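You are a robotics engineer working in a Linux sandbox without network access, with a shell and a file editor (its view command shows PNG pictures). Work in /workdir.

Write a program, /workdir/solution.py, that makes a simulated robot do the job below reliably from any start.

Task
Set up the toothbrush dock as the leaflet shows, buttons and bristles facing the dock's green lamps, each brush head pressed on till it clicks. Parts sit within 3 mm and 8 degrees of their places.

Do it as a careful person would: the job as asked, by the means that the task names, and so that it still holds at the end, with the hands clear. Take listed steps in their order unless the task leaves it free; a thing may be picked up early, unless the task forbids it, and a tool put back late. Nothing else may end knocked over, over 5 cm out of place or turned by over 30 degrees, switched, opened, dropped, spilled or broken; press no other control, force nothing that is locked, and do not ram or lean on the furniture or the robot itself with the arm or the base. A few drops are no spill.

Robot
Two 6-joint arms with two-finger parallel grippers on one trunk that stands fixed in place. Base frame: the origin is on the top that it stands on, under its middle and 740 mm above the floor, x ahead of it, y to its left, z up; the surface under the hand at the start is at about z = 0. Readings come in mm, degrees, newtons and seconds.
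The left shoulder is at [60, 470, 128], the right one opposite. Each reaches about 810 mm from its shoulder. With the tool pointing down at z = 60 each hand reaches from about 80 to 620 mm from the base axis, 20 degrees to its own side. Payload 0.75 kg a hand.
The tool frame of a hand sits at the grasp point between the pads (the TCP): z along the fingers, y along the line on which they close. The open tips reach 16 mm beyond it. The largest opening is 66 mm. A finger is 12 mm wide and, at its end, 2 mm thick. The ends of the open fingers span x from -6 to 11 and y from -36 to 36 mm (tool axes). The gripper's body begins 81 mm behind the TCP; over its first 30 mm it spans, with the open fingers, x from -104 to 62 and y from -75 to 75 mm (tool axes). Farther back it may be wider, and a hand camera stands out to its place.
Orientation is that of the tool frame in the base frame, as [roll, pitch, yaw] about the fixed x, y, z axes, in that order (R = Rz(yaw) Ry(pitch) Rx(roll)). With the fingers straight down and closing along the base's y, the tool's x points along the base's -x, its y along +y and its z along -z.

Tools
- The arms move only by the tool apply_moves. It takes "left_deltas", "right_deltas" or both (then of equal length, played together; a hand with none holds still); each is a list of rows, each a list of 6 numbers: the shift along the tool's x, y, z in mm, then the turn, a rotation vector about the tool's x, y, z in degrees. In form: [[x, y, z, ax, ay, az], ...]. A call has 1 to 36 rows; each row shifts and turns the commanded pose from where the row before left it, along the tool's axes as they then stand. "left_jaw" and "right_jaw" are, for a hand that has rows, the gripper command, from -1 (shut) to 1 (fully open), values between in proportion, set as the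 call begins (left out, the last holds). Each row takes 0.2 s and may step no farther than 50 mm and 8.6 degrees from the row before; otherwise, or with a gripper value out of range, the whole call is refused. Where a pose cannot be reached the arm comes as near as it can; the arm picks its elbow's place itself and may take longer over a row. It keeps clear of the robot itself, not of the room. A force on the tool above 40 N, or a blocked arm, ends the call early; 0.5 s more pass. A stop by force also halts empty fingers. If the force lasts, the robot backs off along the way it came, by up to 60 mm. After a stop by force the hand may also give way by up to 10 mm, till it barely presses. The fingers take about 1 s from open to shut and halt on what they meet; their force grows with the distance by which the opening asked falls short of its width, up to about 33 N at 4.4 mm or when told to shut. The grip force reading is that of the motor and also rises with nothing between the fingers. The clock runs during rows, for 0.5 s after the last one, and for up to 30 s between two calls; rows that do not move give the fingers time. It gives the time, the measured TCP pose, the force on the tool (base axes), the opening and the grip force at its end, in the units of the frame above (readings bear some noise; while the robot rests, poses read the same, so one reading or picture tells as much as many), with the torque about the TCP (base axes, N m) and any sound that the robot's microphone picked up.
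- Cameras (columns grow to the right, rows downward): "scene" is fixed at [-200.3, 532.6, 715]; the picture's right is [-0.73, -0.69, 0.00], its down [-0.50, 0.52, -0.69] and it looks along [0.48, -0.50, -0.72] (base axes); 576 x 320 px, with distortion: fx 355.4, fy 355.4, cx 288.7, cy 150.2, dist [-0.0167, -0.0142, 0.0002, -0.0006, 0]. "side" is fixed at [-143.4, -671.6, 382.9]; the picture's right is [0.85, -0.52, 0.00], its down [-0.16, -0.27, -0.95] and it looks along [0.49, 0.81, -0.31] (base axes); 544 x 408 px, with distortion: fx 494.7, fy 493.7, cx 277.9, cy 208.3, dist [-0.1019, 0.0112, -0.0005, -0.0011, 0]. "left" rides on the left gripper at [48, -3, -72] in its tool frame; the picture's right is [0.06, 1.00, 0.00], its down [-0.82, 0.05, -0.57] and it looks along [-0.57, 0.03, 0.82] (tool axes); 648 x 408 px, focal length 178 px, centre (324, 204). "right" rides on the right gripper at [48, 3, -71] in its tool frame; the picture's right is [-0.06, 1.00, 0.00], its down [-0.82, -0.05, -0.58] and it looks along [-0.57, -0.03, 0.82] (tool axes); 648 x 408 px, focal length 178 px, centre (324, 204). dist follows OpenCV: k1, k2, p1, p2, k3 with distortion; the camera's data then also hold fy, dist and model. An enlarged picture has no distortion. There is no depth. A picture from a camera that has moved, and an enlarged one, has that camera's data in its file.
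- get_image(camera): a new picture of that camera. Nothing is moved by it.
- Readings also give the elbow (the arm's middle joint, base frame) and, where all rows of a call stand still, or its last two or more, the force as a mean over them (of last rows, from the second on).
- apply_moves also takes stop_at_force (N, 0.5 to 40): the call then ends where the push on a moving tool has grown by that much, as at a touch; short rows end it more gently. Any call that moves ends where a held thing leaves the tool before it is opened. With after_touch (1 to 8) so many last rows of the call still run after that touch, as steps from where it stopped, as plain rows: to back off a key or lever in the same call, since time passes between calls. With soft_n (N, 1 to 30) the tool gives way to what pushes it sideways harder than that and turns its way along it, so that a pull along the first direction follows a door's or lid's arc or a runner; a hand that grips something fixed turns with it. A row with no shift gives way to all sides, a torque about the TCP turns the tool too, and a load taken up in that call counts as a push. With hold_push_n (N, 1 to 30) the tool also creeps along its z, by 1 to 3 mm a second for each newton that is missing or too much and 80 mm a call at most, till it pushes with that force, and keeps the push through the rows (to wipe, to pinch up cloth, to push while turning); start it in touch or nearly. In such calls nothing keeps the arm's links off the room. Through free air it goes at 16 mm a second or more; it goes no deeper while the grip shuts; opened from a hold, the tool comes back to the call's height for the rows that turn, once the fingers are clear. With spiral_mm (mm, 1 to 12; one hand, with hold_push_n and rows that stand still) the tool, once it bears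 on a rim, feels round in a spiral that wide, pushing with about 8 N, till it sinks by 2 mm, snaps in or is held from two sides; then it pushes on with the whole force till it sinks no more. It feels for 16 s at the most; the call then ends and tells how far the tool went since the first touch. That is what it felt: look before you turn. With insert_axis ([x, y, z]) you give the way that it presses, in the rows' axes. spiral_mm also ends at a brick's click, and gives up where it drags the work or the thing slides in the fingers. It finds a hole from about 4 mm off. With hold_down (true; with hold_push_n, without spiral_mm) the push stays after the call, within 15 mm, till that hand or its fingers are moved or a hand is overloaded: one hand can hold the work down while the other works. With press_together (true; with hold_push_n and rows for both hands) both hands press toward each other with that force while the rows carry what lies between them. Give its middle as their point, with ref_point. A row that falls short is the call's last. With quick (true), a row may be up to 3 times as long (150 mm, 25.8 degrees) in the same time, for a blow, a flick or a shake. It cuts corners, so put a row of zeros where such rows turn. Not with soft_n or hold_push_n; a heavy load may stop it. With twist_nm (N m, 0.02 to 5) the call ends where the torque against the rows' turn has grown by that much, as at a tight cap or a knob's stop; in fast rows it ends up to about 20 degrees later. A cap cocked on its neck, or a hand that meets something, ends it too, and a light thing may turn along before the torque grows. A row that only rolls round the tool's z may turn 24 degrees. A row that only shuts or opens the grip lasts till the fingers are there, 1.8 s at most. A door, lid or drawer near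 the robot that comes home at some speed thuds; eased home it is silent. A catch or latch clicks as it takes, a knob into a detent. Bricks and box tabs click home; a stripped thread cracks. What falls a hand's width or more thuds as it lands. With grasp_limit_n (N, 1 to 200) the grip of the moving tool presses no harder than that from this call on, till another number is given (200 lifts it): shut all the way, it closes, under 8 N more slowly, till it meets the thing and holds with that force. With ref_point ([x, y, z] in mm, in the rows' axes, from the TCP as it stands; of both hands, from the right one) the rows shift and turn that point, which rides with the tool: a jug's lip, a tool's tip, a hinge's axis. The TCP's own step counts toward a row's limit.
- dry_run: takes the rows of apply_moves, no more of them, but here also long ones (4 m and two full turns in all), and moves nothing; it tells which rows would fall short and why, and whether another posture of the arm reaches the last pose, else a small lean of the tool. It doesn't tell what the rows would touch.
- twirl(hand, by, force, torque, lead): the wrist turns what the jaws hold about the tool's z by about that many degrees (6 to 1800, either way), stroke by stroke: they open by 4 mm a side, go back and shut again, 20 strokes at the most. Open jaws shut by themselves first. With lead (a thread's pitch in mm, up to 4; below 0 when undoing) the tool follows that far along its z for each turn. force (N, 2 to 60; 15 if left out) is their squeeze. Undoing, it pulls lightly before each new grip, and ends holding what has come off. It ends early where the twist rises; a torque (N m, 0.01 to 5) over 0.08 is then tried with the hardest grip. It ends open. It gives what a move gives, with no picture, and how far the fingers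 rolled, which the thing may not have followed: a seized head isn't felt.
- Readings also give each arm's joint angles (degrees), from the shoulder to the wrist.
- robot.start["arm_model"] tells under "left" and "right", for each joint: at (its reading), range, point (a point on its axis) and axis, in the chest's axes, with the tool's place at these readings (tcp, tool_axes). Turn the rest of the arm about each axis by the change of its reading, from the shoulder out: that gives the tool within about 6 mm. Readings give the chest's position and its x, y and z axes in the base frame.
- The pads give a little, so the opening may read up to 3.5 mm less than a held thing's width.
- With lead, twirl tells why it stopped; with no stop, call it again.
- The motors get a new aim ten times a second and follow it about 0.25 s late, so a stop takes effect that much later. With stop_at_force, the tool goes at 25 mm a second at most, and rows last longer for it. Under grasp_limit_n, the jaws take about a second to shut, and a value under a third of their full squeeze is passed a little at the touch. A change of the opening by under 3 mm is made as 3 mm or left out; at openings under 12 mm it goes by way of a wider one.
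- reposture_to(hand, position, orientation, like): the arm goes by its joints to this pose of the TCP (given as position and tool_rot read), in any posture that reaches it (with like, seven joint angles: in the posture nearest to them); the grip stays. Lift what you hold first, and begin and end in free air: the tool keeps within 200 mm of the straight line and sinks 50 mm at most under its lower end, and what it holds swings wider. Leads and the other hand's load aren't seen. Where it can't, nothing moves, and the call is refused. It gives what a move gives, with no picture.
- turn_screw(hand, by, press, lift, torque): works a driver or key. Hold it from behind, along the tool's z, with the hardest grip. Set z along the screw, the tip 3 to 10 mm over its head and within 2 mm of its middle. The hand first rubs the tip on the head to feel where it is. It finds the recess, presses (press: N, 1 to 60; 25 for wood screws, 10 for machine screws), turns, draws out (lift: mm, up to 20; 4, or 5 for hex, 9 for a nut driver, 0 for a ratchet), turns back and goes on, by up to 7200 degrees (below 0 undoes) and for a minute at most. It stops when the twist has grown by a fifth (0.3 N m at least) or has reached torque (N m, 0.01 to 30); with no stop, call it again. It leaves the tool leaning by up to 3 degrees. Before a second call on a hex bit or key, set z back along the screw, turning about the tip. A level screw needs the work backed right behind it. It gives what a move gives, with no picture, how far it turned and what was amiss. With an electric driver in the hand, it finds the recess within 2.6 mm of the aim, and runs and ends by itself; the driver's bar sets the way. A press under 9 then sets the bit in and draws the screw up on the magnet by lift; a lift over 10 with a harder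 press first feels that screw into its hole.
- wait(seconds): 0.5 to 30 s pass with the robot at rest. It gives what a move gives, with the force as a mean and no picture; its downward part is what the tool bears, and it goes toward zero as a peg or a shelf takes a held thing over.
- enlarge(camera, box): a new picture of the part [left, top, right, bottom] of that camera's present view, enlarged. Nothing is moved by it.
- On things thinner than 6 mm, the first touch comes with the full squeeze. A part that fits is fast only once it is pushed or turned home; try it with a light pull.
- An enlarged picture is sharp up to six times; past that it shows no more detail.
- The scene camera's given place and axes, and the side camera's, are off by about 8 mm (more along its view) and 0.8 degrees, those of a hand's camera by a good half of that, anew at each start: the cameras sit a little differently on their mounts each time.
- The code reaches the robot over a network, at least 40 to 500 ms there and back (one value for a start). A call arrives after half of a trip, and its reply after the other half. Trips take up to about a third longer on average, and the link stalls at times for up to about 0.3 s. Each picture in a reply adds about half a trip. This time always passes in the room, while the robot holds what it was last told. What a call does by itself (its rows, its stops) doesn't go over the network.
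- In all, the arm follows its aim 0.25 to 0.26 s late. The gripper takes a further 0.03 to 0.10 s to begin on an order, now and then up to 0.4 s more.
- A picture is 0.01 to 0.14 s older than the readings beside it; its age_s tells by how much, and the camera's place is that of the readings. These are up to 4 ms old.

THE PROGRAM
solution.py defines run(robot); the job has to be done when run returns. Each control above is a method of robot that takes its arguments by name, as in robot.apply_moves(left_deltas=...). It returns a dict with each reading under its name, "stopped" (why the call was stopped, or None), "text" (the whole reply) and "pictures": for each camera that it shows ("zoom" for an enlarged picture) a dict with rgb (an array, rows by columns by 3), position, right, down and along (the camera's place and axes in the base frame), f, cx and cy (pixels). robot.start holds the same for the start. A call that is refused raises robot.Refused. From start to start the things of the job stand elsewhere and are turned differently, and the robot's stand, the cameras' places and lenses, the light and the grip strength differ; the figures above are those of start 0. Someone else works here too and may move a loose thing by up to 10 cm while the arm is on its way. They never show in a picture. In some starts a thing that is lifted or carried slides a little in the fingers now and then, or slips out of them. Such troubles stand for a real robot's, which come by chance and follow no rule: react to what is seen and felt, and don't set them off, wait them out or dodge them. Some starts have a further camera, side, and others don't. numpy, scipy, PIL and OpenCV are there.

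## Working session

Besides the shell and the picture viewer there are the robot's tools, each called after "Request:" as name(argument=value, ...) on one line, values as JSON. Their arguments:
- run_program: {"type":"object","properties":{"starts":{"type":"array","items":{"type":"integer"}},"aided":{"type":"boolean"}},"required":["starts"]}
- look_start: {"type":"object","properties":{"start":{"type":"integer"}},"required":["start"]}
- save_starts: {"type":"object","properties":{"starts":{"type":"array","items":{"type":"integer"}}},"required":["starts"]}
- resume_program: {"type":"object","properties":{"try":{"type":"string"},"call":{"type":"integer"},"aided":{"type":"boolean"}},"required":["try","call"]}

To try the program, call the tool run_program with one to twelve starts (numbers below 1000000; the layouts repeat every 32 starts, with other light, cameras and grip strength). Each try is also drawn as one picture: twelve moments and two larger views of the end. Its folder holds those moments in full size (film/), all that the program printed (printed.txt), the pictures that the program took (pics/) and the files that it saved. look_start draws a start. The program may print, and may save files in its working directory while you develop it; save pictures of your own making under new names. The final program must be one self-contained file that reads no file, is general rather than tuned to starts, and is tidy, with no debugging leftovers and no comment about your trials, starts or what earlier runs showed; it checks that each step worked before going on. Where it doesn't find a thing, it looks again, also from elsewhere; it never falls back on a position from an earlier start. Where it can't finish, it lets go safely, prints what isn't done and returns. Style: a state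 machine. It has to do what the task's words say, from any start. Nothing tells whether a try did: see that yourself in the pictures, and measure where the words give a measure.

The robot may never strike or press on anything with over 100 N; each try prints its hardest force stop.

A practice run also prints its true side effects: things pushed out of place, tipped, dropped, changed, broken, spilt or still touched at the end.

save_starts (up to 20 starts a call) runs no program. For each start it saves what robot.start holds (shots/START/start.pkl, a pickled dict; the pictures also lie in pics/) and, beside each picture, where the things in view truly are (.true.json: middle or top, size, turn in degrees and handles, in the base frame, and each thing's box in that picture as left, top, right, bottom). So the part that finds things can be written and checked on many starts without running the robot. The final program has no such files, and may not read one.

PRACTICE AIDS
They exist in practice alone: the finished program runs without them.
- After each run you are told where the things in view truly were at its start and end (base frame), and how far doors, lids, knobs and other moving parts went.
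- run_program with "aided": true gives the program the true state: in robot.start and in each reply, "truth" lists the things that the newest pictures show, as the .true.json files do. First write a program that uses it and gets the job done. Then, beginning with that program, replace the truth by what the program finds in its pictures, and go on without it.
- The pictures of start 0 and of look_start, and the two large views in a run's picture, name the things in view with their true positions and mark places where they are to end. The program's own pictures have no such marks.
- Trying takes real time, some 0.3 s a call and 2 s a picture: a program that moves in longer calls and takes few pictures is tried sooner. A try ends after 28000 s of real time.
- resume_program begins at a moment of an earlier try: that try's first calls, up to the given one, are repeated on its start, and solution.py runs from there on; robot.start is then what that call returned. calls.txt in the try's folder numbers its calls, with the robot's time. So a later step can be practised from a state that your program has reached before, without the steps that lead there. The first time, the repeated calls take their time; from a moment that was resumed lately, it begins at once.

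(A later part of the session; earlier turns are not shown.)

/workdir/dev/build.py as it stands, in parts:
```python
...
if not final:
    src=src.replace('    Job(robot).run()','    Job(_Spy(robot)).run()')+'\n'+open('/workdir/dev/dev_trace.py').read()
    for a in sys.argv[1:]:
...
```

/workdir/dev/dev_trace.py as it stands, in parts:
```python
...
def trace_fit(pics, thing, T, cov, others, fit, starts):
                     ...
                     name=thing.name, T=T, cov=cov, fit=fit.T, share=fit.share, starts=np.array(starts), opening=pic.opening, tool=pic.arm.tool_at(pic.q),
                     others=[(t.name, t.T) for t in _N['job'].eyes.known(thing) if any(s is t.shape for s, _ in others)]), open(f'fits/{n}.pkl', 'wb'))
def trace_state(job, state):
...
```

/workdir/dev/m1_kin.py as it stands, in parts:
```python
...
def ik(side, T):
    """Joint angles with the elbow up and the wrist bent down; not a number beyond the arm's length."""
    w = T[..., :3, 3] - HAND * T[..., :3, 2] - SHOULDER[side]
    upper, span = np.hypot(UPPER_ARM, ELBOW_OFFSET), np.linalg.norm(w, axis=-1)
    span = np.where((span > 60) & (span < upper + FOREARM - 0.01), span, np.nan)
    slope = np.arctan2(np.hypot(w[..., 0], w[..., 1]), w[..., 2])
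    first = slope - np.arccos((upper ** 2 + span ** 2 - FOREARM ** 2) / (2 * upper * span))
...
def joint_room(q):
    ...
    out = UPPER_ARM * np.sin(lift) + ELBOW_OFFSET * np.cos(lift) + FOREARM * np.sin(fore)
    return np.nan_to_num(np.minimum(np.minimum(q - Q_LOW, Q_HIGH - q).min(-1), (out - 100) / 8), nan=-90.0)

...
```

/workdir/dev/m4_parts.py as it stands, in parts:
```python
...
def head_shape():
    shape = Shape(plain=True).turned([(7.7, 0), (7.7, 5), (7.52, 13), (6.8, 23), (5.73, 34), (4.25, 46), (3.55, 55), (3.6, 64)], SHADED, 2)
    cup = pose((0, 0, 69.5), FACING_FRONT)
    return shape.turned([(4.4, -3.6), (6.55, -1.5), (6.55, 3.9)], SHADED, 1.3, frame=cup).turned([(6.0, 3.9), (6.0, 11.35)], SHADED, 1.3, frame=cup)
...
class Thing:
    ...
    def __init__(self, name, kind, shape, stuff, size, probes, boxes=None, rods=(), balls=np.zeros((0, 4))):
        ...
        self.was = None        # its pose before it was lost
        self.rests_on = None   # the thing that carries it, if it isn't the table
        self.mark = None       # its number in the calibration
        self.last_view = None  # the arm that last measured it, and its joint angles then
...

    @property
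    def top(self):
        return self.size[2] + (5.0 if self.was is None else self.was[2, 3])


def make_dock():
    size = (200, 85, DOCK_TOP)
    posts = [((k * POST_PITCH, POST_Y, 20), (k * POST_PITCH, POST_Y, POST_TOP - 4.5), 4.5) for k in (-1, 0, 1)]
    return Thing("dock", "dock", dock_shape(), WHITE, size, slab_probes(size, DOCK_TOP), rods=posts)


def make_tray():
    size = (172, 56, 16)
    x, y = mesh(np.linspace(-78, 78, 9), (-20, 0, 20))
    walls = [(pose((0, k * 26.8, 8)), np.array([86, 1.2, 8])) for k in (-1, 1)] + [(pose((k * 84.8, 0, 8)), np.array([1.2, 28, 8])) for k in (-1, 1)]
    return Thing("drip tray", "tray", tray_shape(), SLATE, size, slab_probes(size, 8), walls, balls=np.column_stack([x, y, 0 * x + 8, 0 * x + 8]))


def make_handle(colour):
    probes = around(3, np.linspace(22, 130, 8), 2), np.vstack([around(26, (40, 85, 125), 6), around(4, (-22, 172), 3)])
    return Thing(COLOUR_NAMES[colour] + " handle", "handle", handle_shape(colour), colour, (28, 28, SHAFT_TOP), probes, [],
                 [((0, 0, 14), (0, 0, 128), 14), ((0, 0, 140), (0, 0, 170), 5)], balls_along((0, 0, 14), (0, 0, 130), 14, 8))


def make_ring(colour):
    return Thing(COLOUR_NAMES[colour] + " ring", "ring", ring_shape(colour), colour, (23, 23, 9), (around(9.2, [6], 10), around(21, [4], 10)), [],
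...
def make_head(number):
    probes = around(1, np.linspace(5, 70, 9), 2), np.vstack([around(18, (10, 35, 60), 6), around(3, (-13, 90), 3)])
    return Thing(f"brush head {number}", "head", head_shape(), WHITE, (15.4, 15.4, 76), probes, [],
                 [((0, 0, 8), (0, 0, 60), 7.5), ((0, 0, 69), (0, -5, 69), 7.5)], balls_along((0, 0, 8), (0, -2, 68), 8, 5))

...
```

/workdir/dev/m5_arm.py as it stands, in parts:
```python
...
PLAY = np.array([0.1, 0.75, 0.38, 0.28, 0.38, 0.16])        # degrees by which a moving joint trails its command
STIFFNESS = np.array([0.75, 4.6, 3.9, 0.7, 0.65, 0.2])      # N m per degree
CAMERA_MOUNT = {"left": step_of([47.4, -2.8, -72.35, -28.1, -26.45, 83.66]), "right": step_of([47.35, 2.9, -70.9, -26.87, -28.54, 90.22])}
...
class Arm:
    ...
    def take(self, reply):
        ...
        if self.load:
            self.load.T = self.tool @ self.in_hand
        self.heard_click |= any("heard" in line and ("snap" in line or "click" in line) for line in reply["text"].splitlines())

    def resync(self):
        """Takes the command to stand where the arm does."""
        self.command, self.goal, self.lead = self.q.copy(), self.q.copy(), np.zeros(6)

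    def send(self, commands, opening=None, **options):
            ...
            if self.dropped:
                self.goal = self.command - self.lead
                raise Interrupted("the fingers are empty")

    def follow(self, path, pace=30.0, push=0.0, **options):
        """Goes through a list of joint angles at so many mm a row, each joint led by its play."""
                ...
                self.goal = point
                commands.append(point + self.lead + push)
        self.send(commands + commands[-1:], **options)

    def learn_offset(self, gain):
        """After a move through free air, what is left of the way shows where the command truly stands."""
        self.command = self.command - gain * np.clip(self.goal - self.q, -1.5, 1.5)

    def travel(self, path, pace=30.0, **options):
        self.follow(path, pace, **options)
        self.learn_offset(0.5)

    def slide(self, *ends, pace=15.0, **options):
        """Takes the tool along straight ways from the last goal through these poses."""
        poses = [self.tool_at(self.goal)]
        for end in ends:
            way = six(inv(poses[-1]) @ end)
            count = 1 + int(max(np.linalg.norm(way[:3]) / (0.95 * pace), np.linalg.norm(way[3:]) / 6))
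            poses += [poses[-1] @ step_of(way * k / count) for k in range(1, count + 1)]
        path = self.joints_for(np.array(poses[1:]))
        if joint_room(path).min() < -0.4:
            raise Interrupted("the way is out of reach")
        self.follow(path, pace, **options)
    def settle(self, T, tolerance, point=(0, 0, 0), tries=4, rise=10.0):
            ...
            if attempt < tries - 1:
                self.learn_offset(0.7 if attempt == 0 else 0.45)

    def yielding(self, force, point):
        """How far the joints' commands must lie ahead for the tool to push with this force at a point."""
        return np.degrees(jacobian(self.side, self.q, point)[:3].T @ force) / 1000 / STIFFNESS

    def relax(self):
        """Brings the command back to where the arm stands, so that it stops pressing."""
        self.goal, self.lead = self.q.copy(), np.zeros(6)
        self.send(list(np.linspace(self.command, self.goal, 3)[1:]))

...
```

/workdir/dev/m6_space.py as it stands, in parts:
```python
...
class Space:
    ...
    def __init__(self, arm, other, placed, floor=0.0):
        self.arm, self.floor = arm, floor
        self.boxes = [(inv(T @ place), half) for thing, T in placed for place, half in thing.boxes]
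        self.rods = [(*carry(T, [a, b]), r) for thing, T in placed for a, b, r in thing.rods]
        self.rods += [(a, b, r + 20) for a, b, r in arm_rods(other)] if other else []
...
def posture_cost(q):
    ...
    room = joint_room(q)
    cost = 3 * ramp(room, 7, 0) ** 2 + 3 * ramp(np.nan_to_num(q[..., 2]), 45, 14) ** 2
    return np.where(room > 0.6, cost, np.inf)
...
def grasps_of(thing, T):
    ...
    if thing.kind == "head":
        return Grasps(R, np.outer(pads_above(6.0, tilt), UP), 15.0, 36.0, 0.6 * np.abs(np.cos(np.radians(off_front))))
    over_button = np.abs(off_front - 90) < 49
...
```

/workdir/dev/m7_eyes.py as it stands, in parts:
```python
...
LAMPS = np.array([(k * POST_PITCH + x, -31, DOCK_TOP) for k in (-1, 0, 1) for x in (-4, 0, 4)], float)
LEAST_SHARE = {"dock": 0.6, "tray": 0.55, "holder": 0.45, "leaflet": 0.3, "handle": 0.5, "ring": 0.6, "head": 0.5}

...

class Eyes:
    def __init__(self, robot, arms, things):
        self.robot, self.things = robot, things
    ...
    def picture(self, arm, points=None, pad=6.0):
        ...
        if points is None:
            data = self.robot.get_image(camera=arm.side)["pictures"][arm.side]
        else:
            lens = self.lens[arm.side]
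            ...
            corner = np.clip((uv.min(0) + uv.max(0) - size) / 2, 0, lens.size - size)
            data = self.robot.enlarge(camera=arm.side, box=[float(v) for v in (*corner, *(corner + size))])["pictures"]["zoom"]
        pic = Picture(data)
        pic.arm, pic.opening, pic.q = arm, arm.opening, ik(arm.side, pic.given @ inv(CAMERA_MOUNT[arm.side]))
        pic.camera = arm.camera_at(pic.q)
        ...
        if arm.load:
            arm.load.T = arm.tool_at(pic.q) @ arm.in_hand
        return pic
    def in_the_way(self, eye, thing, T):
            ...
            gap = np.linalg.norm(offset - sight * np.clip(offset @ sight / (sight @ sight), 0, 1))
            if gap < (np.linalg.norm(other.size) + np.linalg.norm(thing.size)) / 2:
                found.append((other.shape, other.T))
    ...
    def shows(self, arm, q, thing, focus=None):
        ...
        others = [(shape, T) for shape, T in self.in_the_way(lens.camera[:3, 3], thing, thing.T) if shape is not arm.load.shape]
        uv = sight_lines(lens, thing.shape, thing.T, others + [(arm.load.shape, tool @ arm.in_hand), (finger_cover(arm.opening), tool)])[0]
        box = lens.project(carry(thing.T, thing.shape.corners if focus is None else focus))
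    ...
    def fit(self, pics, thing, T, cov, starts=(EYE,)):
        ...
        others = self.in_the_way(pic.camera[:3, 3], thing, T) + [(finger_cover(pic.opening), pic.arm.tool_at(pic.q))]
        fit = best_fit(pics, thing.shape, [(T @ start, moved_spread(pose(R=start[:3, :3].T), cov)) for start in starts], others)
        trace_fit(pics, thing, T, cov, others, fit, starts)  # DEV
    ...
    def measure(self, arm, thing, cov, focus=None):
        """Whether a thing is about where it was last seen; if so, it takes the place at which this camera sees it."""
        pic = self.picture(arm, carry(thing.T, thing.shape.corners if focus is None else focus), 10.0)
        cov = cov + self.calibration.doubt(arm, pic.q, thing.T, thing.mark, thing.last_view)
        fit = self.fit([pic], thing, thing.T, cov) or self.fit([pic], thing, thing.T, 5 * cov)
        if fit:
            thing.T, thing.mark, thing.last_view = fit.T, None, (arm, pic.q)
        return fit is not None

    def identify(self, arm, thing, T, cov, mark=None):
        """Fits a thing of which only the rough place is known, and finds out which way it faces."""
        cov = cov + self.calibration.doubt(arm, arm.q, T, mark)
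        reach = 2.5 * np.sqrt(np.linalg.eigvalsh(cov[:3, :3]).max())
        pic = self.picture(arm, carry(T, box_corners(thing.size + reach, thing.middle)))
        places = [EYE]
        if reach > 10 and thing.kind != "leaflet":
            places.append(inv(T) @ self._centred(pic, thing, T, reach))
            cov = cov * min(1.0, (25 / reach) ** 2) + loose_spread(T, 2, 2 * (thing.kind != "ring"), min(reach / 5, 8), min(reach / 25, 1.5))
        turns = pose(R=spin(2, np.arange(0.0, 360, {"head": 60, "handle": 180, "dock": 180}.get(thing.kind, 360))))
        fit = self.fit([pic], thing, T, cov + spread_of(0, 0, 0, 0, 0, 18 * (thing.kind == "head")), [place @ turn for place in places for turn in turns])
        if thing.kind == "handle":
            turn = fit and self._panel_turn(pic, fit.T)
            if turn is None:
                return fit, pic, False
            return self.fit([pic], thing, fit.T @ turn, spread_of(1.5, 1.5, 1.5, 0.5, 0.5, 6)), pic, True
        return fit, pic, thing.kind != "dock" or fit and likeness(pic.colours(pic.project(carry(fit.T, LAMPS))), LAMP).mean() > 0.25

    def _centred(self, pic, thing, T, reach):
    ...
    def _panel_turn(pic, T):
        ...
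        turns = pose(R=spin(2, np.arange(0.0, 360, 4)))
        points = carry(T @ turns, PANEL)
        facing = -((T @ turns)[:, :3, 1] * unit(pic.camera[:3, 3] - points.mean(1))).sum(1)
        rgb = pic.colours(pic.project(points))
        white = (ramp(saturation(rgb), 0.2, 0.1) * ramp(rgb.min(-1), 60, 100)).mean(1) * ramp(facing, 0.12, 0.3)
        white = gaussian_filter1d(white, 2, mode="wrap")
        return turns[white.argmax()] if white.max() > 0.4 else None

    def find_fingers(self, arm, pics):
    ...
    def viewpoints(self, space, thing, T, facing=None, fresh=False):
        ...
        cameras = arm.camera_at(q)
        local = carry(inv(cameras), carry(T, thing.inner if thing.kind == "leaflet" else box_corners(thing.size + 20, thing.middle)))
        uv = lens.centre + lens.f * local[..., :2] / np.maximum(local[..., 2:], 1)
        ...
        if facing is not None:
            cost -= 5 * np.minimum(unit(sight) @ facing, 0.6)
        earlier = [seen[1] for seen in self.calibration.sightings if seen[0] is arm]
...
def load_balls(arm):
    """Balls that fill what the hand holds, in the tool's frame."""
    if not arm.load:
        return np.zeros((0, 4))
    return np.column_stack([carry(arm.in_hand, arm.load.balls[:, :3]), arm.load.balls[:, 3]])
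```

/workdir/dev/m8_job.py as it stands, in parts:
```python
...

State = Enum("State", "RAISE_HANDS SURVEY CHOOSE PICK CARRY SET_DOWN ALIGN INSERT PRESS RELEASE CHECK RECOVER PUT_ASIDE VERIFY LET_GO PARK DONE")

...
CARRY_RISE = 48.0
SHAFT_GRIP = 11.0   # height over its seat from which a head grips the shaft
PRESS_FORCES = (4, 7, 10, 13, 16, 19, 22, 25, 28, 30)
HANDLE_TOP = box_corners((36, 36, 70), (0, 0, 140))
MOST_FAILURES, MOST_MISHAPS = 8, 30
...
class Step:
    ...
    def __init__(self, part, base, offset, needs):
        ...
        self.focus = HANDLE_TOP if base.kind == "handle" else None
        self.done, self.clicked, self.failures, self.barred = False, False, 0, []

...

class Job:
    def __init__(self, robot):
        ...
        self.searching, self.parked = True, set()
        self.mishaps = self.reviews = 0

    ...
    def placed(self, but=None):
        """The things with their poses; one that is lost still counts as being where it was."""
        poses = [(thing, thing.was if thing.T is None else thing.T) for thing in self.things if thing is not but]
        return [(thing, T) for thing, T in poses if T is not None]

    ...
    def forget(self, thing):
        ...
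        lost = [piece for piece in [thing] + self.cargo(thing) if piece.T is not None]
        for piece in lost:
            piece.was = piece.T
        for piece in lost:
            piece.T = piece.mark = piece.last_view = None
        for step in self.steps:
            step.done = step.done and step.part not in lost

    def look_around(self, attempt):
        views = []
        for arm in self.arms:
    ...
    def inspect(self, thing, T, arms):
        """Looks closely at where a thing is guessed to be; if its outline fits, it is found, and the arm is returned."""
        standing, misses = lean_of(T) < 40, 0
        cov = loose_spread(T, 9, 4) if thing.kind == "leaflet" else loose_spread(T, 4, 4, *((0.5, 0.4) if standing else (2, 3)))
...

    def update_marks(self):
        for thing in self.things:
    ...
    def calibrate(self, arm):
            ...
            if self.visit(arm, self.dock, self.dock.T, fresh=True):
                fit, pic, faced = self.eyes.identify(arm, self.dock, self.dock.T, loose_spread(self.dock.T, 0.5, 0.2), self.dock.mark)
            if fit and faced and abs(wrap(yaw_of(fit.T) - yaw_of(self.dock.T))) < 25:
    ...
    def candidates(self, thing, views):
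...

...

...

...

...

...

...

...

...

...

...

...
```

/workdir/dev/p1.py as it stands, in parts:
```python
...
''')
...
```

```bash
cd /workdir/dev; mkdir -p bak1; cp m?_*.py bak1/; cat > p4.py <<'E'
from ed import sub
# ---- kinematics
sub('m1_kin.py','"""Joint angles with the elbow up and the wrist bent down; not a number beyond the arm\'s length."""','"""Joint angles with the elbow up and the wrist bent down; beyond the arm\'s length, the elbow comes out past its limit."""')
sub('m1_kin.py','''    upper, span = np.hypot(UPPER_ARM, ELBOW_OFFSET), np.linalg.norm(w, axis=-1)
    span = np.where((span > 60) & (span < upper + FOREARM - 0.01), span, np.nan)
''','''    upper = np.hypot(UPPER_ARM, ELBOW_OFFSET)
    span = np.clip(np.linalg.norm(w, axis=-1), 30, upper + FOREARM - 1e-6)
''')
sub('m1_kin.py','return np.nan_to_num(np.minimum(np.minimum(q - Q_LOW, Q_HIGH - q).min(-1), (out - 100) / 8), nan=-90.0)','return np.minimum(np.minimum(q - Q_LOW, Q_HIGH - q).min(-1), (out - 100) / 8)')
sub('m6_space.py','np.nan_to_num(q[..., 2])','q[..., 2]')
sub('m8_job.py','np.nan_to_num(np.linalg.norm((arm.joints_for(tools) - arm.goal) * JOINT_COST, axis=1))','np.linalg.norm((arm.joints_for(tools) - arm.goal) * JOINT_COST, axis=1)')
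# ---- shapes
s=open('m2_shape.py').read().rstrip('\n')+'''


class Stack:
    """Shapes that sit fast on each other, each with its pose, seen as one."""

    def __init__(self, pieces):
        self.pieces = pieces

    def outline(self, eye):
        found = []
        for shape, T in self.pieces:
            points, normals, stuffs = shape.outline(carry(inv(T), eye))
            points, normals = carry(T, points), normals @ T[:3, :3].T
            free, lifted = np.ones(len(points), bool), points + 0.35 * normals + 1.5 * unit(eye - points)
            for other, place in self.pieces:
                if other is not shape:
                    free &= ~other.blocks(carry(inv(place), eye), carry(inv(place), lifted), 0.2)
            found.append((points[free], normals[free], stuffs[free]))
        return [np.concatenate(column) for column in zip(*found)]
'''
open('m2_shape.py','w').write(s)
sub('m4_parts.py','''[(7.7, 0), (7.7, 5), (7.52, 13), (6.8, 23), (5.73, 34), (4.25, 46), (3.55, 55), (3.6, 64)], SHADED, 2)
    cup = pose((0, 0, 69.5), FACING_FRONT)''','''[(7.7, 0), (7.7, 6.5), (7.52, 14.5), (6.8, 24.5), (5.73, 35.5), (4.25, 47.5), (3.55, 56.5), (3.6, 65.5)], SHADED, 2)
    cup = pose((0, 0, 71), FACING_FRONT)''')
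sub('m4_parts.py','''(15.4, 15.4, 76), probes, [],
                 [((0, 0, 8), (0, 0, 60), 7.5), ((0, 0, 69), (0, -5, 69), 7.5)], balls_along((0, 0, 8), (0, -2, 68), 8, 5))''','''(15.4, 15.4, 77.5), probes, [],
                 [((0, 0, 8), (0, 0, 61), 7.5), ((0, 0, 70.5), (0, -5, 70.5), 7.5)], balls_along((0, 0, 8), (0, -2, 69.5), 8, 5))''')
sub('m4_parts.py','''        self.rests_on = None   # the thing that carries it, if it isn't the table
''','''        self.level = None      # its height, while it stands upright on something known
        self.rests_on = None   # the thing that carries it, if it isn't the table
        self.riders = {}       # the things that sit fast on it, with their poses in its frame
''')
sub('m4_parts.py','''    @property
    def top(self):
        return self.size[2] + (5.0 if self.was is None else self.was[2, 3])
''','''    @property
    def top(self):
        return self.size[2] + (5.0 if self.was is None else self.was[2, 3])

    @property
    def rides(self):
        return self.rests_on is not None and self in self.rests_on.riders

    @property
    def pieces(self):
        return [(self, EYE)] + list(self.riders.items())

    @property
    def whole(self):
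        return Stack([(piece.shape, offset) for piece, offset in self.pieces])

    def bounds(self, margin=0.0):
        """Corners of a box round the thing and its riders."""
        size = np.append(self.size[:2], max(offset[2, 3] + piece.size[2] for piece, offset in self.pieces))
        return box_corners(size + 2 * margin, size * UP / 2)

    def put(self, T):
        for piece, offset in self.pieces:
            piece.T = T @ offset
''')
# ---- arm
sub('m5_arm.py','''STIFFNESS =''','''REST_SCATTER = spread_of(0.1, 0.3, 0.22, 0.2, 0.25, 0.15)     # degrees by which it comes to rest off the expected place
STIFFNESS =''')
sub('m5_arm.py','self.load.T = self.tool @ self.in_hand','self.load.put(self.tool @ self.in_hand)')
sub('m5_arm.py','''        self.command, self.goal, self.lead = self.q.copy(), self.q.copy(), np.zeros(6)
''','''        self.command, self.goal, self.lead, self.trim = self.q.copy(), self.q.copy(), np.zeros(6), np.zeros(6)
        J = jacobian(self.side, self.q, np.zeros(3))
        self.command_doubt = 36 * J @ REST_SCATTER @ J.T
''')
sub('m5_arm.py','self.goal = self.command - self.lead','self.goal = self.command - self.lead - self.trim')
sub('m5_arm.py','def follow(self, path, pace=30.0, push=0.0, **options):','def follow(self, path, pace=30.0, **options):')
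sub('m5_arm.py','commands.append(point + self.lead + push)','commands.append(point + self.lead + self.trim)')
sub('m5_arm.py','''    def learn_offset(self, gain):
        """After a move through free air, what is left of the way shows where the command truly stands."""
        self.command = self.command - gain * np.clip(self.goal - self.q, -1.5, 1.5)

    def travel(self, path, pace=30.0, **options):
        self.follow(path, pace, **options)
        self.learn_offset(0.5)
''','''    def travel(self, path, pace=30.0, **options):
        """A move through free air; what is left of the way then shows where the command truly stands."""
        self.trim = np.zeros(6)
        self.follow(path, pace, **options)
        J = jacobian(self.side, self.q, np.zeros(3))
        noise = J @ REST_SCATTER @ J.T
        gain = self.command_doubt @ np.linalg.inv(self.command_doubt + noise)
        self.command = self.command + np.linalg.solve(J, gain @ J @ np.clip(self.q - self.goal, -3, 3))
        self.command_doubt = (np.eye(6) - gain) @ self.command_doubt + 0.002 * noise

    def correct(self, gain, goal=None):
        """Takes part of what the joints still lack into the next commands."""
        self.trim = self.trim + gain * np.clip((self.goal if goal is None else goal) - self.q, -1.5, 1.5)
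''')
sub('m5_arm.py','self.learn_offset(0.7 if attempt == 0 else 0.45)','self.correct(0.7 if attempt == 0 else 0.45)')
sub('m5_arm.py','''    def yielding(self, force, point):
        """How far the joints' commands must lie ahead for the tool to push with this force at a point."""
        return np.degrees(jacobian(self.side, self.q, point)[:3].T @ force) / 1000 / STIFFNESS
''','''    def push(self, T, force, point):
        """Aims at a pose, with the joints' commands so far ahead that the tool pushes with this force at a point."""
        ahead = np.degrees(jacobian(self.side, self.q, point)[:3].T @ force) / 1000 / STIFFNESS
        self.goal = self.joints_for(T)
        self.send(list(np.linspace(self.command, self.goal + self.lead + self.trim + ahead, 4)[[1, 2, 3, 3]]))
''')
sub('m5_arm.py','self.goal, self.lead = self.q.copy(), np.zeros(6)\n        self.send(','self.goal, self.lead, self.trim = self.q.copy(), np.zeros(6), np.zeros(6)\n        self.send(')
sub('m8_job.py','arm.learn_offset(0.5)','arm.correct(0.6)',3)
# ---- space
sub('m6_space.py','''        self.arm, self.floor = arm, floor
''','''        self.arm, self.floor = arm, floor
        placed = [(piece, T @ offset) for thing, T in placed for piece, offset in thing.pieces]
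''')
sub('m6_space.py','np.outer(pads_above(6.0, tilt), UP), 15.0, 36.0','np.outer(pads_above(14.0, tilt), UP), 15.0, 36.0')
# ---- eyes
sub('m7_eyes.py','''LAMPS =''','''FLANKS = np.array([(x, -10.5, z) for x in (-9.5, 9.5) for z in (56, 66, 76, 86, 100)], float)
LAMPS =''')
sub('m7_eyes.py','"head": 0.5}','"head": 0.66}')
sub('m7_eyes.py','arm.load.T = arm.tool_at(pic.q) @ arm.in_hand','arm.load.put(arm.tool_at(pic.q) @ arm.in_hand)')
sub('m7_eyes.py','''            if gap < (np.linalg.norm(other.size) + np.linalg.norm(thing.size)) / 2:''','''            if gap < (np.linalg.norm(other.size) + np.linalg.norm(thing.size)) / 2 and other not in thing.riders:''')
sub('m7_eyes.py','uv = sight_lines(lens, thing.shape, thing.T,','uv = sight_lines(lens, thing.whole, thing.T,')
sub('m7_eyes.py','fit = best_fit(pics, thing.shape, [','fit = best_fit(pics, thing.whole, [')
sub('m7_eyes.py','''        pic = self.picture(arm, carry(thing.T, thing.shape.corners if focus is None else focus), 10.0)
        cov = cov + self.calibration.doubt(arm, pic.q, thing.T, thing.mark, thing.last_view)
        fit = self.fit([pic], thing, thing.T, cov) or self.fit([pic], thing, thing.T, 5 * cov)
        if fit:
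            thing.T, thing.mark, thing.last_view = fit.T, None, (arm, pic.q)
        return fit is not None
''','''        pic = self.picture(arm, carry(thing.T, thing.shape.corners if focus is None else focus), 10.0)
        T, cov = levelled(thing, thing.T, cov + self.calibration.doubt(arm, pic.q, thing.T, thing.mark, thing.last_view))
        fit = self.fit([pic], thing, T, cov)
        if not fit or fit.share < 0.85 and thing.kind == "head":
            fit = better(fit, self.fit([pic], thing, *levelled(thing, T, 5 * cov), spins_of(thing)))
        if fit:
            thing.put(fit.T)
            thing.mark, thing.last_view = None, (arm, pic.q)
        return fit is not None

    def measure_load(self, arm):
        """Whether the part shows in the fingers; if so, the arm learns how it sits there, since it may have slid."""
        part = arm.load
        pad = pose(carry(inv(arm.in_hand), PAD), inv(arm.in_hand)[:3, :3])
        pic = self.picture(arm, carry(part.T, part.shape.corners), 14.0)
        fit = self.fit([pic], part, part.T, moved_spread(pad, spread_of(1.0, 0.5, 1.0, 0.7, 1.3, 1.3)))
        slides = [pad @ step_of((0, 0, 0, 0, tilt, 0)) @ inv(pad) for tilt in (-13, 13)] + list(spins_of(part))
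        fit = better(fit, self.fit([pic], part, part.T, moved_spread(pad, spread_of(4, 1, 4, 2, 6, 5)), slides))
        if fit:
            part.put(fit.T)
            arm.in_hand = inv(arm.tool_at(pic.q)) @ fit.T
        return fit is not None
''')
sub('m7_eyes.py','''class Eyes:
''','''def levelled(thing, T, cov):
    """A prior pose and its covariance, with the height and lean put right for a thing that stands on something known."""
    if thing.level is None:
        return T, cov
    free = np.array([1, 1, 0, 0, 0, 1])
    return upright(*T[:2, 3], thing.level, yaw_of(T)), cov * np.outer(free, free) + spread_of(0.5, 0.5, 0.9, 0.6, 0.6, 0)


def spins_of(thing):
    """Turns about its axis from which to begin the fit of a thing that may have spun."""
    return pose(R=spin(2, np.array([0.0, -14, 14, -30, 30, -50, 50] if thing.kind == "head" else [0.0])))


def better(near, far):
    """The fit near the expected pose, unless the one from a wider search is clearly better."""
    return far if far and (not near or far.merit > near.merit + 0.04) else near


class Eyes:
''')
sub('m7_eyes.py','''        """Fits a thing of which only the rough place is known, and finds out which way it faces."""''','''        """Fits a thing of which only the rough place is known: the fit, the picture, and how surely its front is known (0 to 1)."""''')
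sub('m7_eyes.py','''        pic = self.picture(arm, carry(T, box_corners(thing.size + reach, thing.middle)))''','''        pic = self.picture(arm, carry(T, thing.bounds(reach / 2)))''')
sub('m7_eyes.py','''        if thing.kind == "handle":
            turn = fit and self._panel_turn(pic, fit.T)
            if turn is None:
                return fit, pic, False
            return self.fit([pic], thing, fit.T @ turn, spread_of(1.5, 1.5, 1.5, 0.5, 0.5, 6)), pic, True
        return fit, pic, thing.kind != "dock" or fit and likeness(pic.colours(pic.project(carry(fit.T, LAMPS))), LAMP).mean() > 0.25
''','''        if fit and thing.kind == "handle":
            turn = self._panel_turn(pic, fit.T)
            faced = turn is not None and self.fit([pic], thing, fit.T @ turn, spread_of(1.5, 1.5, 1.0, 0.5, 0.5, 6))
            return (faced, pic, max(-unit(carry(inv(faced.T), pic.camera[:3, 3])[:2])[1], 0.01)) if faced else (fit, pic, 0.0)
        if fit and thing.kind == "dock" and likeness(pic.colours(pic.project(carry(fit.T, LAMPS))), LAMP).mean() < 0.25:
            fit = None
        return fit, pic, 1.0
''')
sub('m7_eyes.py','''        points = carry(T @ turns, PANEL)
        facing = -((T @ turns)[:, :3, 1] * unit(pic.camera[:3, 3] - points.mean(1))).sum(1)
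        rgb = pic.colours(pic.project(points))
        white = (ramp(saturation(rgb), 0.2, 0.1) * ramp(rgb.min(-1), 60, 100)).mean(1) * ramp(facing, 0.12, 0.3)
        white = gaussian_filter1d(white, 2, mode="wrap")
        return turns[white.argmax()] if white.max() > 0.4 else None
''','''        points = carry(T @ turns, np.vstack([PANEL, FLANKS]))
        facing = -((T @ turns)[:, :3, 1] * unit(pic.camera[:3, 3] - points.mean(1))).sum(1)
        rgb = pic.colours(pic.project(points))
        white = ramp(saturation(rgb), 0.2, 0.1) * ramp(rgb.min(-1), 60, 100)
        score = (white[:, :len(PANEL)].mean(1) - 0.6 * white[:, len(PANEL):].mean(1)) * ramp(facing, 0.1, 0.25)
        score = gaussian_filter1d(score, 2, mode="wrap")
        return turns[score.argmax()] if score.max() > 0.35 else None
''')
sub('m7_eyes.py','''thing.inner if thing.kind == "leaflet" else box_corners(thing.size + 20, thing.middle)))''','''thing.inner if thing.kind == "leaflet" else thing.bounds(10)))''')
sub('m7_eyes.py','''            cost -= 5 * np.minimum(unit(sight) @ facing, 0.6)''','''            cost -= 5 * np.minimum(unit(sight) @ facing, 0.5) + 5 * np.minimum(unit(sight[:, :2]) @ facing[:2], 0.9)''')
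sub('m7_eyes.py','''    if not arm.load:
        return np.zeros((0, 4))
    return np.column_stack([carry(arm.in_hand, arm.load.balls[:, :3]), arm.load.balls[:, 3]])''','''    if not arm.load:
        return np.zeros((0, 4))
    return np.vstack([np.column_stack([carry(arm.in_hand @ offset, piece.balls[:, :3]), piece.balls[:, 3]]) for piece, offset in arm.load.pieces])''')
E
python3 p4.py && echo done
```

```text
done
```

```bash
cd /workdir/dev; cat > p5.py <<'E'
from ed import sub
f='m8_job.py'
sub(f,'INSERT PRESS RELEASE','INSERT PRESS TURN RELEASE')
sub(f,'''SHAFT_GRIP = 11.0   # height over its seat from which a head grips the shaft
PRESS_FORCES = (4, 7, 10, 13, 16, 19, 22, 25, 28, 30)
''','''SEATED_WITHIN = {"tray": (5.0, 2.5), "handle": (6.0, 4.0), "ring": (4.0, 8.0), "head": (8.0, 8.0)}   # height and lean; a part that is caught stands well above
SHAFT_GRIP = 21.0   # height over its seat from which a head may grip the shaft
MOST_FORCE = 32.0
''')
a=open(f).read()
i,j=a.index('        self.done, self.clicked, self.failures'),a.index('class Job:')
a=a[:i]+'''        self.seated, self.done, self.clicked = False, False, False
        self.twist = 0.0   # by which a seated handle and its head are turned off the lamps
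        self.failures, self.full_presses, self.barred = 0, 0, []

    @property
    def seat(self):
        return self.base.T @ self.offset

    @property
    def ready(self):
        return self.base.T is not None and all(need.done for need in self.needs)

    @property
    def on_base(self):
        off = (inv(self.seat) @ self.part.T)[:3, 3] if self.base.T is not None else np.full(3, np.inf)
        return np.linalg.norm(off[:2]) < 8 and -14 < off[2] < ENTRY[self.part.kind] + 4

    def judge(self):
        """Decides from the poses of part and base, as one camera has just seen them, whether the step is done."""
        part, base, off = self.part, self.base, inv(self.seat) @ self.part.T
        height, lean = SEATED_WITHIN[part.kind]
        self.clicked = self.clicked and self.on_base
        pressed = part.kind != "head" or self.clicked or self.full_presses > 1 and off[2, 3] < 2.5
        self.done = self.seated = self.on_base and off[2, 3] < height and lean_of(off) < lean and pressed
        part.rests_on = base if self.on_base else None
        part.level = base.level + self.offset[2, 3] if self.seated and base.level is not None else None
        base.riders.pop(part, None)
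        if self.seated and base.kind == "handle":
            base.riders[part] = self.offset @ upright(0, 0, 0, yaw_of(off))
        if self.seated and part.kind == "handle":
            turns = [yaw_of(off @ offset) for piece, offset in part.pieces if piece.kind != "ring"]
            self.twist = (min(turns) + max(turns)) / 2
            self.done = np.abs(turns).max() < min(3.5 + self.failures, 7.0) or abs(self.twist) < 2
        trace("judge", self.part.name, six(off), self.done, self.twist)  # DEV


'''+a[j:]
open(f,'w').write(a)
sub(f,'self.mishaps = self.reviews = 0','self.mishaps = self.reviews = self.carries = 0')
sub(f,'for thing in self.things if thing is not but]\n        return [(thing, T)','for thing in self.things if thing is not but and not thing.rides]\n        return [(thing, T)')
sub(f,'''        for piece in lost:
            piece.was = piece.T
        for piece in lost:
            piece.T = piece.mark = piece.last_view = None
        for step in self.steps:
            step.done = step.done and step.part not in lost
''','''        for piece in lost:
            piece.was, piece.T = piece.T, None
            piece.mark = piece.last_view = piece.level = None
            if not any(rider.kind == "head" for rider in piece.riders):
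                piece.riders = {}
        for step in self.steps:
            if step.part in lost and not step.part.rides:
                step.done = step.seated = False
''')
a=open(f).read()
i,j=a.index('        standing, misses = lean_of(T) < 40, 0'),a.index('    def update_marks')
a=a[:i]+'''        standing, sightings, misses = lean_of(T) < 40, [], 0
        cov = loose_spread(T, 9, 4) if thing.kind == "leaflet" else loose_spread(T, 4, 4, *((0.5, 0.4) if standing else (2, 3)))
        front = -T[:3, 1] if thing.rests_on or T[:2, 1] @ T[:2, 3] > 0 else T[:3, 1]
        for attempt in range(6):
            arm, fit = arms[attempt // 2 % len(arms)], None
            if self.visit(arm, thing, T, front if thing.kind == "handle" and standing else None, attempt > 0):
                fit, pic, faced = self.eyes.identify(arm, thing, T, cov)
            if fit:
                sightings.append((faced, fit, pic))
                T, front = fit.T, -fit.T[:3, 1] if faced else spin(2, 120.0) @ front
            misses += fit is None
            if fit and (faced > 0.75 or not standing) or misses == (3 if thing.rests_on else 2):
                break
        if not sightings:
            return None
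        _, fit, pic = max(sightings, key=lambda sighting: sighting[0])
        thing.put(fit.T)
        thing.last_view = pic.arm, pic.q
        if thing.kind in ("dock", "holder"):
            thing.mark, thing.level = self.eyes.calibration.add(pic.arm, pic.q, fit), 0.0
            self.update_marks()
        return arm

'''+a[j:]
open(f,'w').write(a)
sub(f,'''fit, pic, faced = self.eyes.identify(arm, self.dock, self.dock.T,''','''fit, pic, _ = self.eyes.identify(arm, self.dock, self.dock.T,''')
sub(f,'if fit and faced and abs(wrap(','if fit and abs(wrap(')
sub(f,'        if support and support.T is not None:\n','        if support and support.T is not None and support.was is not None:\n')
sub(f,'''                thing.rests_on = holder if in_holder else None
                for step in self.steps:
                    if step.part is thing and step.on_base:
                        self.eyes.measure(arm, step.base, loose_spread(step.base.T, 1, 1), step.focus)
                        step.judge()
                return
''','''                thing.rests_on, level = (holder, holder.slots[0][2, 3]) if in_holder else (None, 0.0)
                thing.level = level if abs(thing.T[2, 3] - level) < 3.5 and lean_of(thing.T) < 3 else None
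                for step in self.steps:
                    if step.part is thing and step.on_base:
                        self.judge(step, arm)
                return
''')
a=open(f).read()
i,j=a.index('    def see_load(self'),a.index('    # ------------------------------------------------------------ states')
a=a[:i]+'''    def see_load(self, arm):
        """Measures how the part sits in the fingers, and tells whether it has slid much."""
        before = arm.in_hand
        if not self.eyes.measure_load(arm):
            raise Interrupted("the part doesn't show in the fingers")
        return np.abs(six(inv(before) @ arm.in_hand)).max() > 4

    def judge(self, step, arm):
        """Judges a step whose part this arm has just measured."""
        self.eyes.measure(arm, step.base, loose_spread(step.base.T, 1.0, 0.7), step.focus)
        step.judge()

    def review(self, step, arms):
        """Judges a step anew from a good view of its part, and of the head that the part may carry."""
        arm = self.inspect(step.part, step.part.T, arms)
        if arm is None:
            raise Lost(step.part)
        for other in self.steps:
            head = other.part
            if head.kind == "head" and head in step.part.riders and self.eyes.measure(arm, head, loose_spread(head.T, 1.0, 4.0)):
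                other.judge()
        self.judge(step, arm)

'''+a[j:]
open(f,'w').write(a)
sub(f,'self.step.ready and self.step.failures % 3 and self.step.failures < MOST_FAILURES','self.step.ready and self.carries < 3 and self.step.failures < MOST_FAILURES')
sub(f,'''        arm.set_opening(0.0)
        trace("grip"''','''        if self.step.on_base:
            self.eyes.measure(arm, self.step.base, loose_spread(self.step.base.T, 1.0, 0.7), self.step.focus)
        arm.set_opening(0.0)
        trace("grip"''')
sub(f,'''        part.rests_on = part.mark = None
        if part.kind == "head" and self.step.on_base:
            self.goal_turn, plan.spot = EYE, None
            return State.PRESS
        self.rise(arm, CARRY_RISE, 10.0)
        self.see_load(arm, sure=False)
''','''        part.rests_on = part.mark = part.level = None
        self.goal_turn, self.carries = EYE, 0
        if self.step.on_base and (part.kind == "head" or self.step.seated and abs(self.step.twist) < 25):
            plan.spot = None
            return State.PRESS if part.kind == "head" else State.TURN
        self.step.seated = False
        self.rise(arm, CARRY_RISE, 10.0)
        self.see_load(arm)
''')
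sub(f,'self.height() < SHAFT_GRIP + 6','self.height() < SHAFT_GRIP')
sub(f,'''        self.goal_turn, turns = EYE, likenesses_of(part)
''','''        self.goal_turn, turns = EYE, likenesses_of(part)
        self.carries += 1
''')
sub(f,'''        if not np.isfinite(cost).any():
            raise Interrupted("the part can't be placed as it is held")
''','''        if not np.isfinite(cost).any():
            self.carries += 3
            raise Interrupted("the part can't be placed as it is held")
''')
sub(f,'''        self.see_load(arm, sure=False)
        arm.slide(self.aim(16.0))''','''        self.eyes.measure_load(arm)
        arm.slide(self.aim(16.0))''')
sub(f,'''        self.see_load(arm, sure=False)
        self.see_base(arm)
''','''        if self.see_load(arm) and self.carries < 3:
            return State.CARRY
        self.see_base(arm)
''')
sub(f,'''            self.see_load(arm, sure=True)
''','''            if self.see_load(arm) and self.carries < 3:
                return State.CARRY
''')
a=open(f).read()
i,j=a.index('    def press(self'),a.index('    def recover(self')
a=a[:i]+'''    def press(self):
        """Pushes the head down its shaft, with no more force than keeps it going, till it clicks."""
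        arm, seat, force = self.plan.arm, self.goal(), 0.0
        arm.heard_click = False
        while not arm.heard_click and force < MOST_FORCE and carry(inv(seat) @ arm.tool, PAD)[2] > 6.5:
            before = self.height()
            arm.push(self.aim(before - 2.5), -force * seat[:3, 2], seat[:3, 3])
            trace("press", force, six(inv(self.goal()) @ arm.load.T), arm.force, arm.heard_click, carry(inv(seat) @ arm.tool, PAD)[2], arm.opening)  # DEV
            arm.correct(0.5, arm.joints_for(self.aim(self.height())))
            if self.height() > before - 1.5 and not arm.heard_click:
                force += 2.5
                if force in (7.5, 15.0):
                    self.eyes.measure_load(arm)
        self.step.full_presses += force >= MOST_FORCE
        return State.RELEASE

    def turn(self):
        """Twists a handle on its post till the brush faces the lamps."""
        arm = self.plan.arm
        arm.slide(turned_about(arm.tool_at(arm.goal), self.step.part.T[:3, 3], spin(2, -self.step.twist)), pace=5.0)
        return State.RELEASE

    def release(self):
        arm, step = self.plan.arm, self.step
        arm.relax()
        step.clicked |= arm.heard_click and self.stuck_on()
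        off = inv(self.goal()) @ step.part.T
        step.part.put(self.goal() @ upright(0, 0, 0.0 if step.clicked else max(off[2, 3], 0), yaw_of(off)))
        step.part.rests_on, step.part.level = (step.base, None) if self.plan.spot is None else (None, 0.0)
        step.part.last_view, arm.load, arm.heard_click = (arm, arm.q), None, False
        arm.set_opening(self.plan.opening)
        self.rise(arm, RISE_OVER[step.part.kind], 12.0)
        return State.CHECK

    def check(self):
        arm, step = self.plan.arm, self.step
        self.remeasure(arm, step.part, loose_spread(step.part.T, 1.5, 3.0, 1.5, 1.2))
        if self.plan.spot is None:
            if step.part.kind == "handle":
                self.review(step, [arm, self.other(arm)])
            else:
                self.judge(step, arm)
            step.failures += not step.done
        return State.CHOOSE

'''+a[j:]
i,j=a.index('        arm = self.arms_near(self.dock.T)[0]\n        for step in done'),a.index('        return State.PARK if all(')
a=a[:i]+'''        for step in done:
            if step.base is self.dock:
                self.review(step, self.arms_near(self.dock.T))
'''+a[j:]
open(f,'w').write(a)
sub(f,'''                arm.load.T = arm.load.was = arm.load = None
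''','''                part, arm.load = arm.load, None
                self.forget(part)
                for piece in [part] + self.cargo(part):
                    piece.was = None
''')
sub('m5_arm.py','''        self.heard_click |= any(''','''        self.listen(reply)

    def listen(self, reply):
        self.heard_click |= any(''')
sub('m7_eyes.py','''            data = self.robot.get_image(camera=arm.side)["pictures"][arm.side]
''','''            reply = self.robot.get_image(camera=arm.side)
''')
sub('m7_eyes.py','''            data = self.robot.enlarge(camera=arm.side, box=[float(v) for v in (*corner, *(corner + size))])["pictures"]["zoom"]
        pic = Picture(data)
''','''            reply = self.robot.enlarge(camera=arm.side, box=[float(v) for v in (*corner, *(corner + size))])
        arm.listen(reply)
        pic = Picture(reply["pictures"][arm.side if points is None else "zoom"])
''')
sub('dev_trace.py',"others=[(t.name, t.T)","riders=[(t.name, o) for t, o in thing.riders.items()], others=[(t.name, t.T)")
sub('vf.py',"d['thing']=TH[d['name']];","d['thing']=TH[d['name']]; d['shape']=Stack([(d['thing'].shape,EYE)]+[(TH[k].shape,o) for k,o in d.get('riders',[])]);")
sub('vf.py',"[(d['thing'].shape,d['T']","[(d['shape'],d['T']")
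sub('rf.py',"d['thing'].shape","d['shape']",2)
E
python3 p5.py && python3 build.py && python3 -m pyflakes ../solution.py 2>/dev/null | head; grep -n "sure=\|learn_offset\|yielding\|PRESS_FORCES" m?_*.py; cat dbg.py | head -30
```

```text
2236 lines
from m3_edge import *
from mont import mont
np.set_printoptions(precision=2,suppress=True,linewidth=200)
def draw(pic,items,others=(),scale=1):
    im=np.clip(pic.rgb,0,255).astype(np.uint8).copy()
    if scale!=1: im=cv2.resize(im,None,fx=scale,fy=scale,interpolation=cv2.INTER_CUBIC)
    for shape,T in items:
        uv,n,st,J=sight_lines(pic,shape,T,[o for o in others if o[0] is not shape or not np.allclose(o[1],T)])
        if not len(uv): continue
        off,mer=find_edges(pic,uv,n,st,5)
        good=np.where(mer>.15,np.abs(off),99).min(1)<1.5
        for p,g in zip((uv+.5)*scale-.5,good): cv2.circle(im,tuple(int(round(x*16)) for x in p),18,(0,255,0) if g else (255,0,0),-1,cv2.LINE_AA,4)
    return im
def refine_shape(make,p0,names,obs,iters=4,reach=5,sig=None,verbose=True):
    """obs: list of dict(pics,T,cov,others); joint fit of shape parameters and poses."""
    p=dict(p0)
    for it in range(iters):
        S=make(**p); Ss=[make(**{**p,n:p[n]+0.004}) for n in names]
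        H=np.diag([1/(sig or {}).get(n,3.)**2 for n in names]); g=np.zeros(len(names)); rs=[]
        for o in obs:
            f=fit_pose(o['pics'],S,o.get('T0',o['T']),o['cov'],o.get('others',()),start=o['T'],rounds=3); o['T']=f.T; o['fit']=f
            A=[];b=[];W=[]
            for pic in o['pics']:
                uv,n,st,J=sight_lines(pic,S,f.T,o.get('others',()))
                if len(uv)<5: continue
                off,mer=find_edges(pic,uv,n,st,reach)
                k=np.argmax(mer*np.exp(-.5*(off/reach*1.5)**2),1); r=off[np.arange(len(k)),k]; w=mer[np.arange(len(k)),k]/(1+(r/(reach/3))**2)**2
                cols=[]
                for S2 in Ss:
                    u2=sight_lines(pic,S2,f.T)[0]
```

Request:
run_program(starts=[0,4,5,7], aided=true)

```text
start 0: the program ran to its end; ended at 1138 s after 609 calls; force stops 0; side effects: none; picture: runs/022_start0/film.png
truly, at the start (base frame, mm): toothbrush dock middle [295.0, 64.0, 21.0], turned -103.0 degrees; drip tray middle [89.0, 240.0, 8.0], turned 147.0 degrees; pink toothbrush handle middle [293.0, 256.0, 93.0], turned -81.0 degrees; yellow name ring middle [64.0, -146.0, 5.0], turned 52.0 degrees; black toothbrush handle middle [305.0, 386.0, 93.0], turned -117.0 degrees; green name ring middle [212.0, -292.0, 5.0], turned 86.0 degrees; teal toothbrush handle middle [299.0, 321.0, 93.0], turned -87.0 degrees; orange name ring middle [105.0, -25.0, 5.0], turned -150.0 degrees; brush head middle [309.0, -103.0, 50.0], turned -120.0 degrees; brush head middle [282.0, -151.0, 50.0], turned -120.0 degrees; brush head middle [255.0, -199.0, 50.0], turned -120.0 degrees; leaflet middle [530.0, -45.0, 133.0], turned -76.0 degrees; peg board middle [284.0, -152.0, 14.0],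 turned -120.0 degrees; handle block middle [299.0, 321.0, 12.0], turned -95.0 degrees
truly, at the end (base frame, mm): toothbrush dock middle [295.0, 64.0, 21.0], turned -103.0 degrees; drip tray middle [301.0, 62.0, 32.0], turned -103.0 degrees; pink toothbrush handle middle [313.0, 121.0, 116.0], turned -102.0 degrees; yellow name ring middle [313.0, 121.0, 173.0], turned -52.0 degrees; black toothbrush handle middle [300.0, 63.0, 116.0], turned -107.0 degrees; green name ring middle [299.0, 63.0, 173.0], turned 136.0 degrees; teal toothbrush handle middle [287.0, 4.0, 116.0], turned -103.0 degrees; orange name ring middle [286.0, 4.0, 173.0], turned 135.0 degrees; brush head middle [298.0, 63.0, 215.0], turned -109.0 degrees; brush head middle [311.0, 122.0, 215.0], turned -103.0 degrees; brush head middle [285.0, 4.0, 215.0], turned -102.0 degrees; handle block middle [297.0, 321.0, 12.0], turned -95.0 degrees; peg board middle [281.0, -145.0, 14.0], turned -118.0 degrees
The dock is set up.

start 4: the program ran to its end; ended at 1055 s after 637 calls; force stops 0; side effects: none; picture: runs/022_start4/film.png
truly, at the start (base frame, mm): toothbrush dock middle [324.0, 74.0, 21.0], turned 155.0 degrees; drip tray middle [100.0, 141.0, 8.0], turned -46.0 degrees; pink toothbrush handle middle [237.0, 296.0, 93.0], turned -97.0 degrees; yellow name ring middle [160.0, -152.0, 5.0], turned -171.0 degrees; black toothbrush handle middle [283.0, 418.0, 93.0], turned -133.0 degrees; green name ring middle [208.0, -225.0, 5.0], turned 75.0 degrees; teal toothbrush handle middle [260.0, 357.0, 93.0], turned -103.0 degrees; orange name ring middle [195.0, -38.0, 5.0], turned 86.0 degrees; brush head middle [339.0, -143.0, 50.0], turned -119.0 degrees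; brush head middle [312.0, -191.0, 50.0], turned -119.0 degrees; brush head middle [285.0, -239.0, 50.0], turned -119.0 degrees; handle block middle [260.0, 357.0, 12.0], turned -111.0 degrees; peg board middle [314.0, -192.0, 14.0], turned -119.0 degrees; leaflet middle [560.0, 96.0, 133.0], turned -91.0 degrees
truly, at the end (base frame, mm): toothbrush dock middle [324.0, 74.0, 21.0], turned 155.0 degrees; drip tray middle [323.0, 69.0, 32.0], turned 156.0 degrees; pink toothbrush handle middle [376.0, 45.0, 116.0], turned 155.0 degrees; yellow name ring middle [376.0, 45.0, 173.0], turned 62.0 degrees; black toothbrush handle middle [322.0, 70.0, 116.0], turned 155.0 degrees; green name ring middle [323.0, 70.0, 173.0], turned -153.0 degrees; teal toothbrush handle middle [267.0, 95.0, 116.0], turned 155.0 degrees; orange name ring middle [268.0, 95.0, 173.0], turned 69.0 degrees; brush head middle [323.0, 72.0, 215.0], turned 152.0 degrees; brush head middle [377.0, 46.0, 215.0], turned 155.0 degrees; brush head middle [268.0, 96.0, 215.0], turned 154.0 degrees; handle block middle [255.0, 360.0, 12.0], turned -111.0 degrees; peg board middle [308.0, -191.0, 14.0], turned -118.0 degrees
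Not in place: black handle

start 5: the program ran to its end; ended at 711 s after 360 calls; force stops 0; side effects: none; picture: runs/022_start5/film.png
truly, at the start (base frame, mm): toothbrush dock middle [269.0, 96.0, 21.0], turned 66.0 degrees; drip tray middle [210.0, 330.0, 8.0], turned 138.0 degrees; pink toothbrush handle middle [465.0, 313.0, 93.0], turned -79.0 degrees; yellow name ring middle [293.0, -273.0, 5.0], turned -176.0 degrees; black toothbrush handle middle [472.0, 442.0, 93.0], turned -115.0 degrees; green name ring middle [442.0, -247.0, 5.0], turned -142.0 degrees; teal toothbrush handle middle [468.0, 377.0, 93.0], turned -85.0 degrees; orange name ring middle [366.0, -46.0, 5.0], turned -106.0 degrees; brush head middle [429.0, -27.0, 50.0], turned -83.0 degrees; brush head middle [435.0, -81.0, 50.0], turned -83.0 degrees; brush head middle [442.0, -136.0, 50.0], turned -83.0 degrees; handle block middle [468.0, 377.0, 12.0], turned -93.0 degrees; peg board middle [437.0, -81.0, 14.0], turned -83.0 degrees
truly, at the end (base frame, mm): toothbrush dock middle [269.0, 96.0, 21.0], turned 66.0 degrees; drip tray middle [265.0, 97.0, 32.0], turned 66.0 degrees; pink toothbrush handle middle [240.0, 43.0, 116.0], turned 66.0 degrees; yellow name ring middle [293.0, -273.0, 5.0], turned -176.0 degrees; black toothbrush handle middle [264.0, 98.0, 116.0], turned 70.0 degrees; green name ring middle [236.0, -384.0, 5.0], turned 155.0 degrees; teal toothbrush handle middle [289.0, 153.0, 116.0], turned 65.0 degrees; orange name ring middle [366.0, -46.0, 5.0], turned -106.0 degrees; brush head middle [429.0, -27.0, 50.0], turned -83.0 degrees; brush head middle [435.0, -81.0, 50.0], turned -83.0 degrees; brush head middle [442.0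, -136.0, 50.0], turned -83.0 degrees; handle block middle [464.0, 378.0, 12.0], turned -93.0 degrees
Not in place: drip tray, black handle, pink handle, teal handle, green ring, yellow ring, orange ring, brush head 1, brush head 2, brush head 3

start 7: the program ran to its end; ended at 1232 s after 665 calls; force stops 0; side effects: none; picture: runs/022_start7/film.png
truly, at the start (base frame, mm): toothbrush dock middle [389.0, 145.0, 21.0], turned 44.0 degrees; drip tray middle [157.0, 138.0, 8.0], turned 138.0 degrees; pink toothbrush handle middle [405.0, 358.0, 93.0], turned -65.0 degrees; yellow name ring middle [300.0, 14.0, 5.0], turned 113.0 degrees; black toothbrush handle middle [381.0, 485.0, 93.0], turned -101.0 degrees; green name ring middle [414.0, -297.0, 5.0], turned 58.0 degrees; teal toothbrush handle middle [393.0, 421.0, 93.0], turned -71.0 degrees; orange name ring middle [490.0, -231.0, 5.0], turned -38.0 degrees; brush head middle [330.0, -83.0, 50.0], turned -85.0 degrees; brush head middle [335.0, -137.0, 50.0], turned -85.0 degrees; brush head middle [339.0, -192.0, 50.0], turned -85.0 degrees; handle block middle [393.0, 421.0, 12.0], turned -79.0 degrees; peg board middle [337.0, -137.0, 14.0], turned -85.0 degrees; leaflet middle [640.0, 200.0, 133.0], turned -88.0 degrees
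truly, at the end (base frame, mm): toothbrush dock middle [389.0, 145.0, 21.0], turned 44.0 degrees; drip tray middle [385.0, 149.0, 32.0], turned -136.0 degrees; pink toothbrush handle middle [342.0, 107.0, 116.0], turned 43.0 degrees; yellow name ring middle [343.0, 107.0, 173.0], turned 114.0 degrees; black toothbrush handle middle [385.0, 149.0, 116.0], turned 44.0 degrees; green name ring middle [386.0, 149.0, 173.0], turned 105.0 degrees; teal toothbrush handle middle [428.0, 191.0, 116.0], turned 45.0 degrees; orange name ring middle [428.0, 191.0, 173.0], turned 27.0 degrees; brush head middle [429.0, 190.0, 215.0], turned 45.0 degrees; brush head middle [344.0, 106.0, 215.0], turned 46.0 degrees; brush head middle [387.0, 148.0, 215.0], turned 44.0 degrees; handle block middle [388.0, 421.0, 12.0], turned -80.0 degrees
The dock is set up.
```

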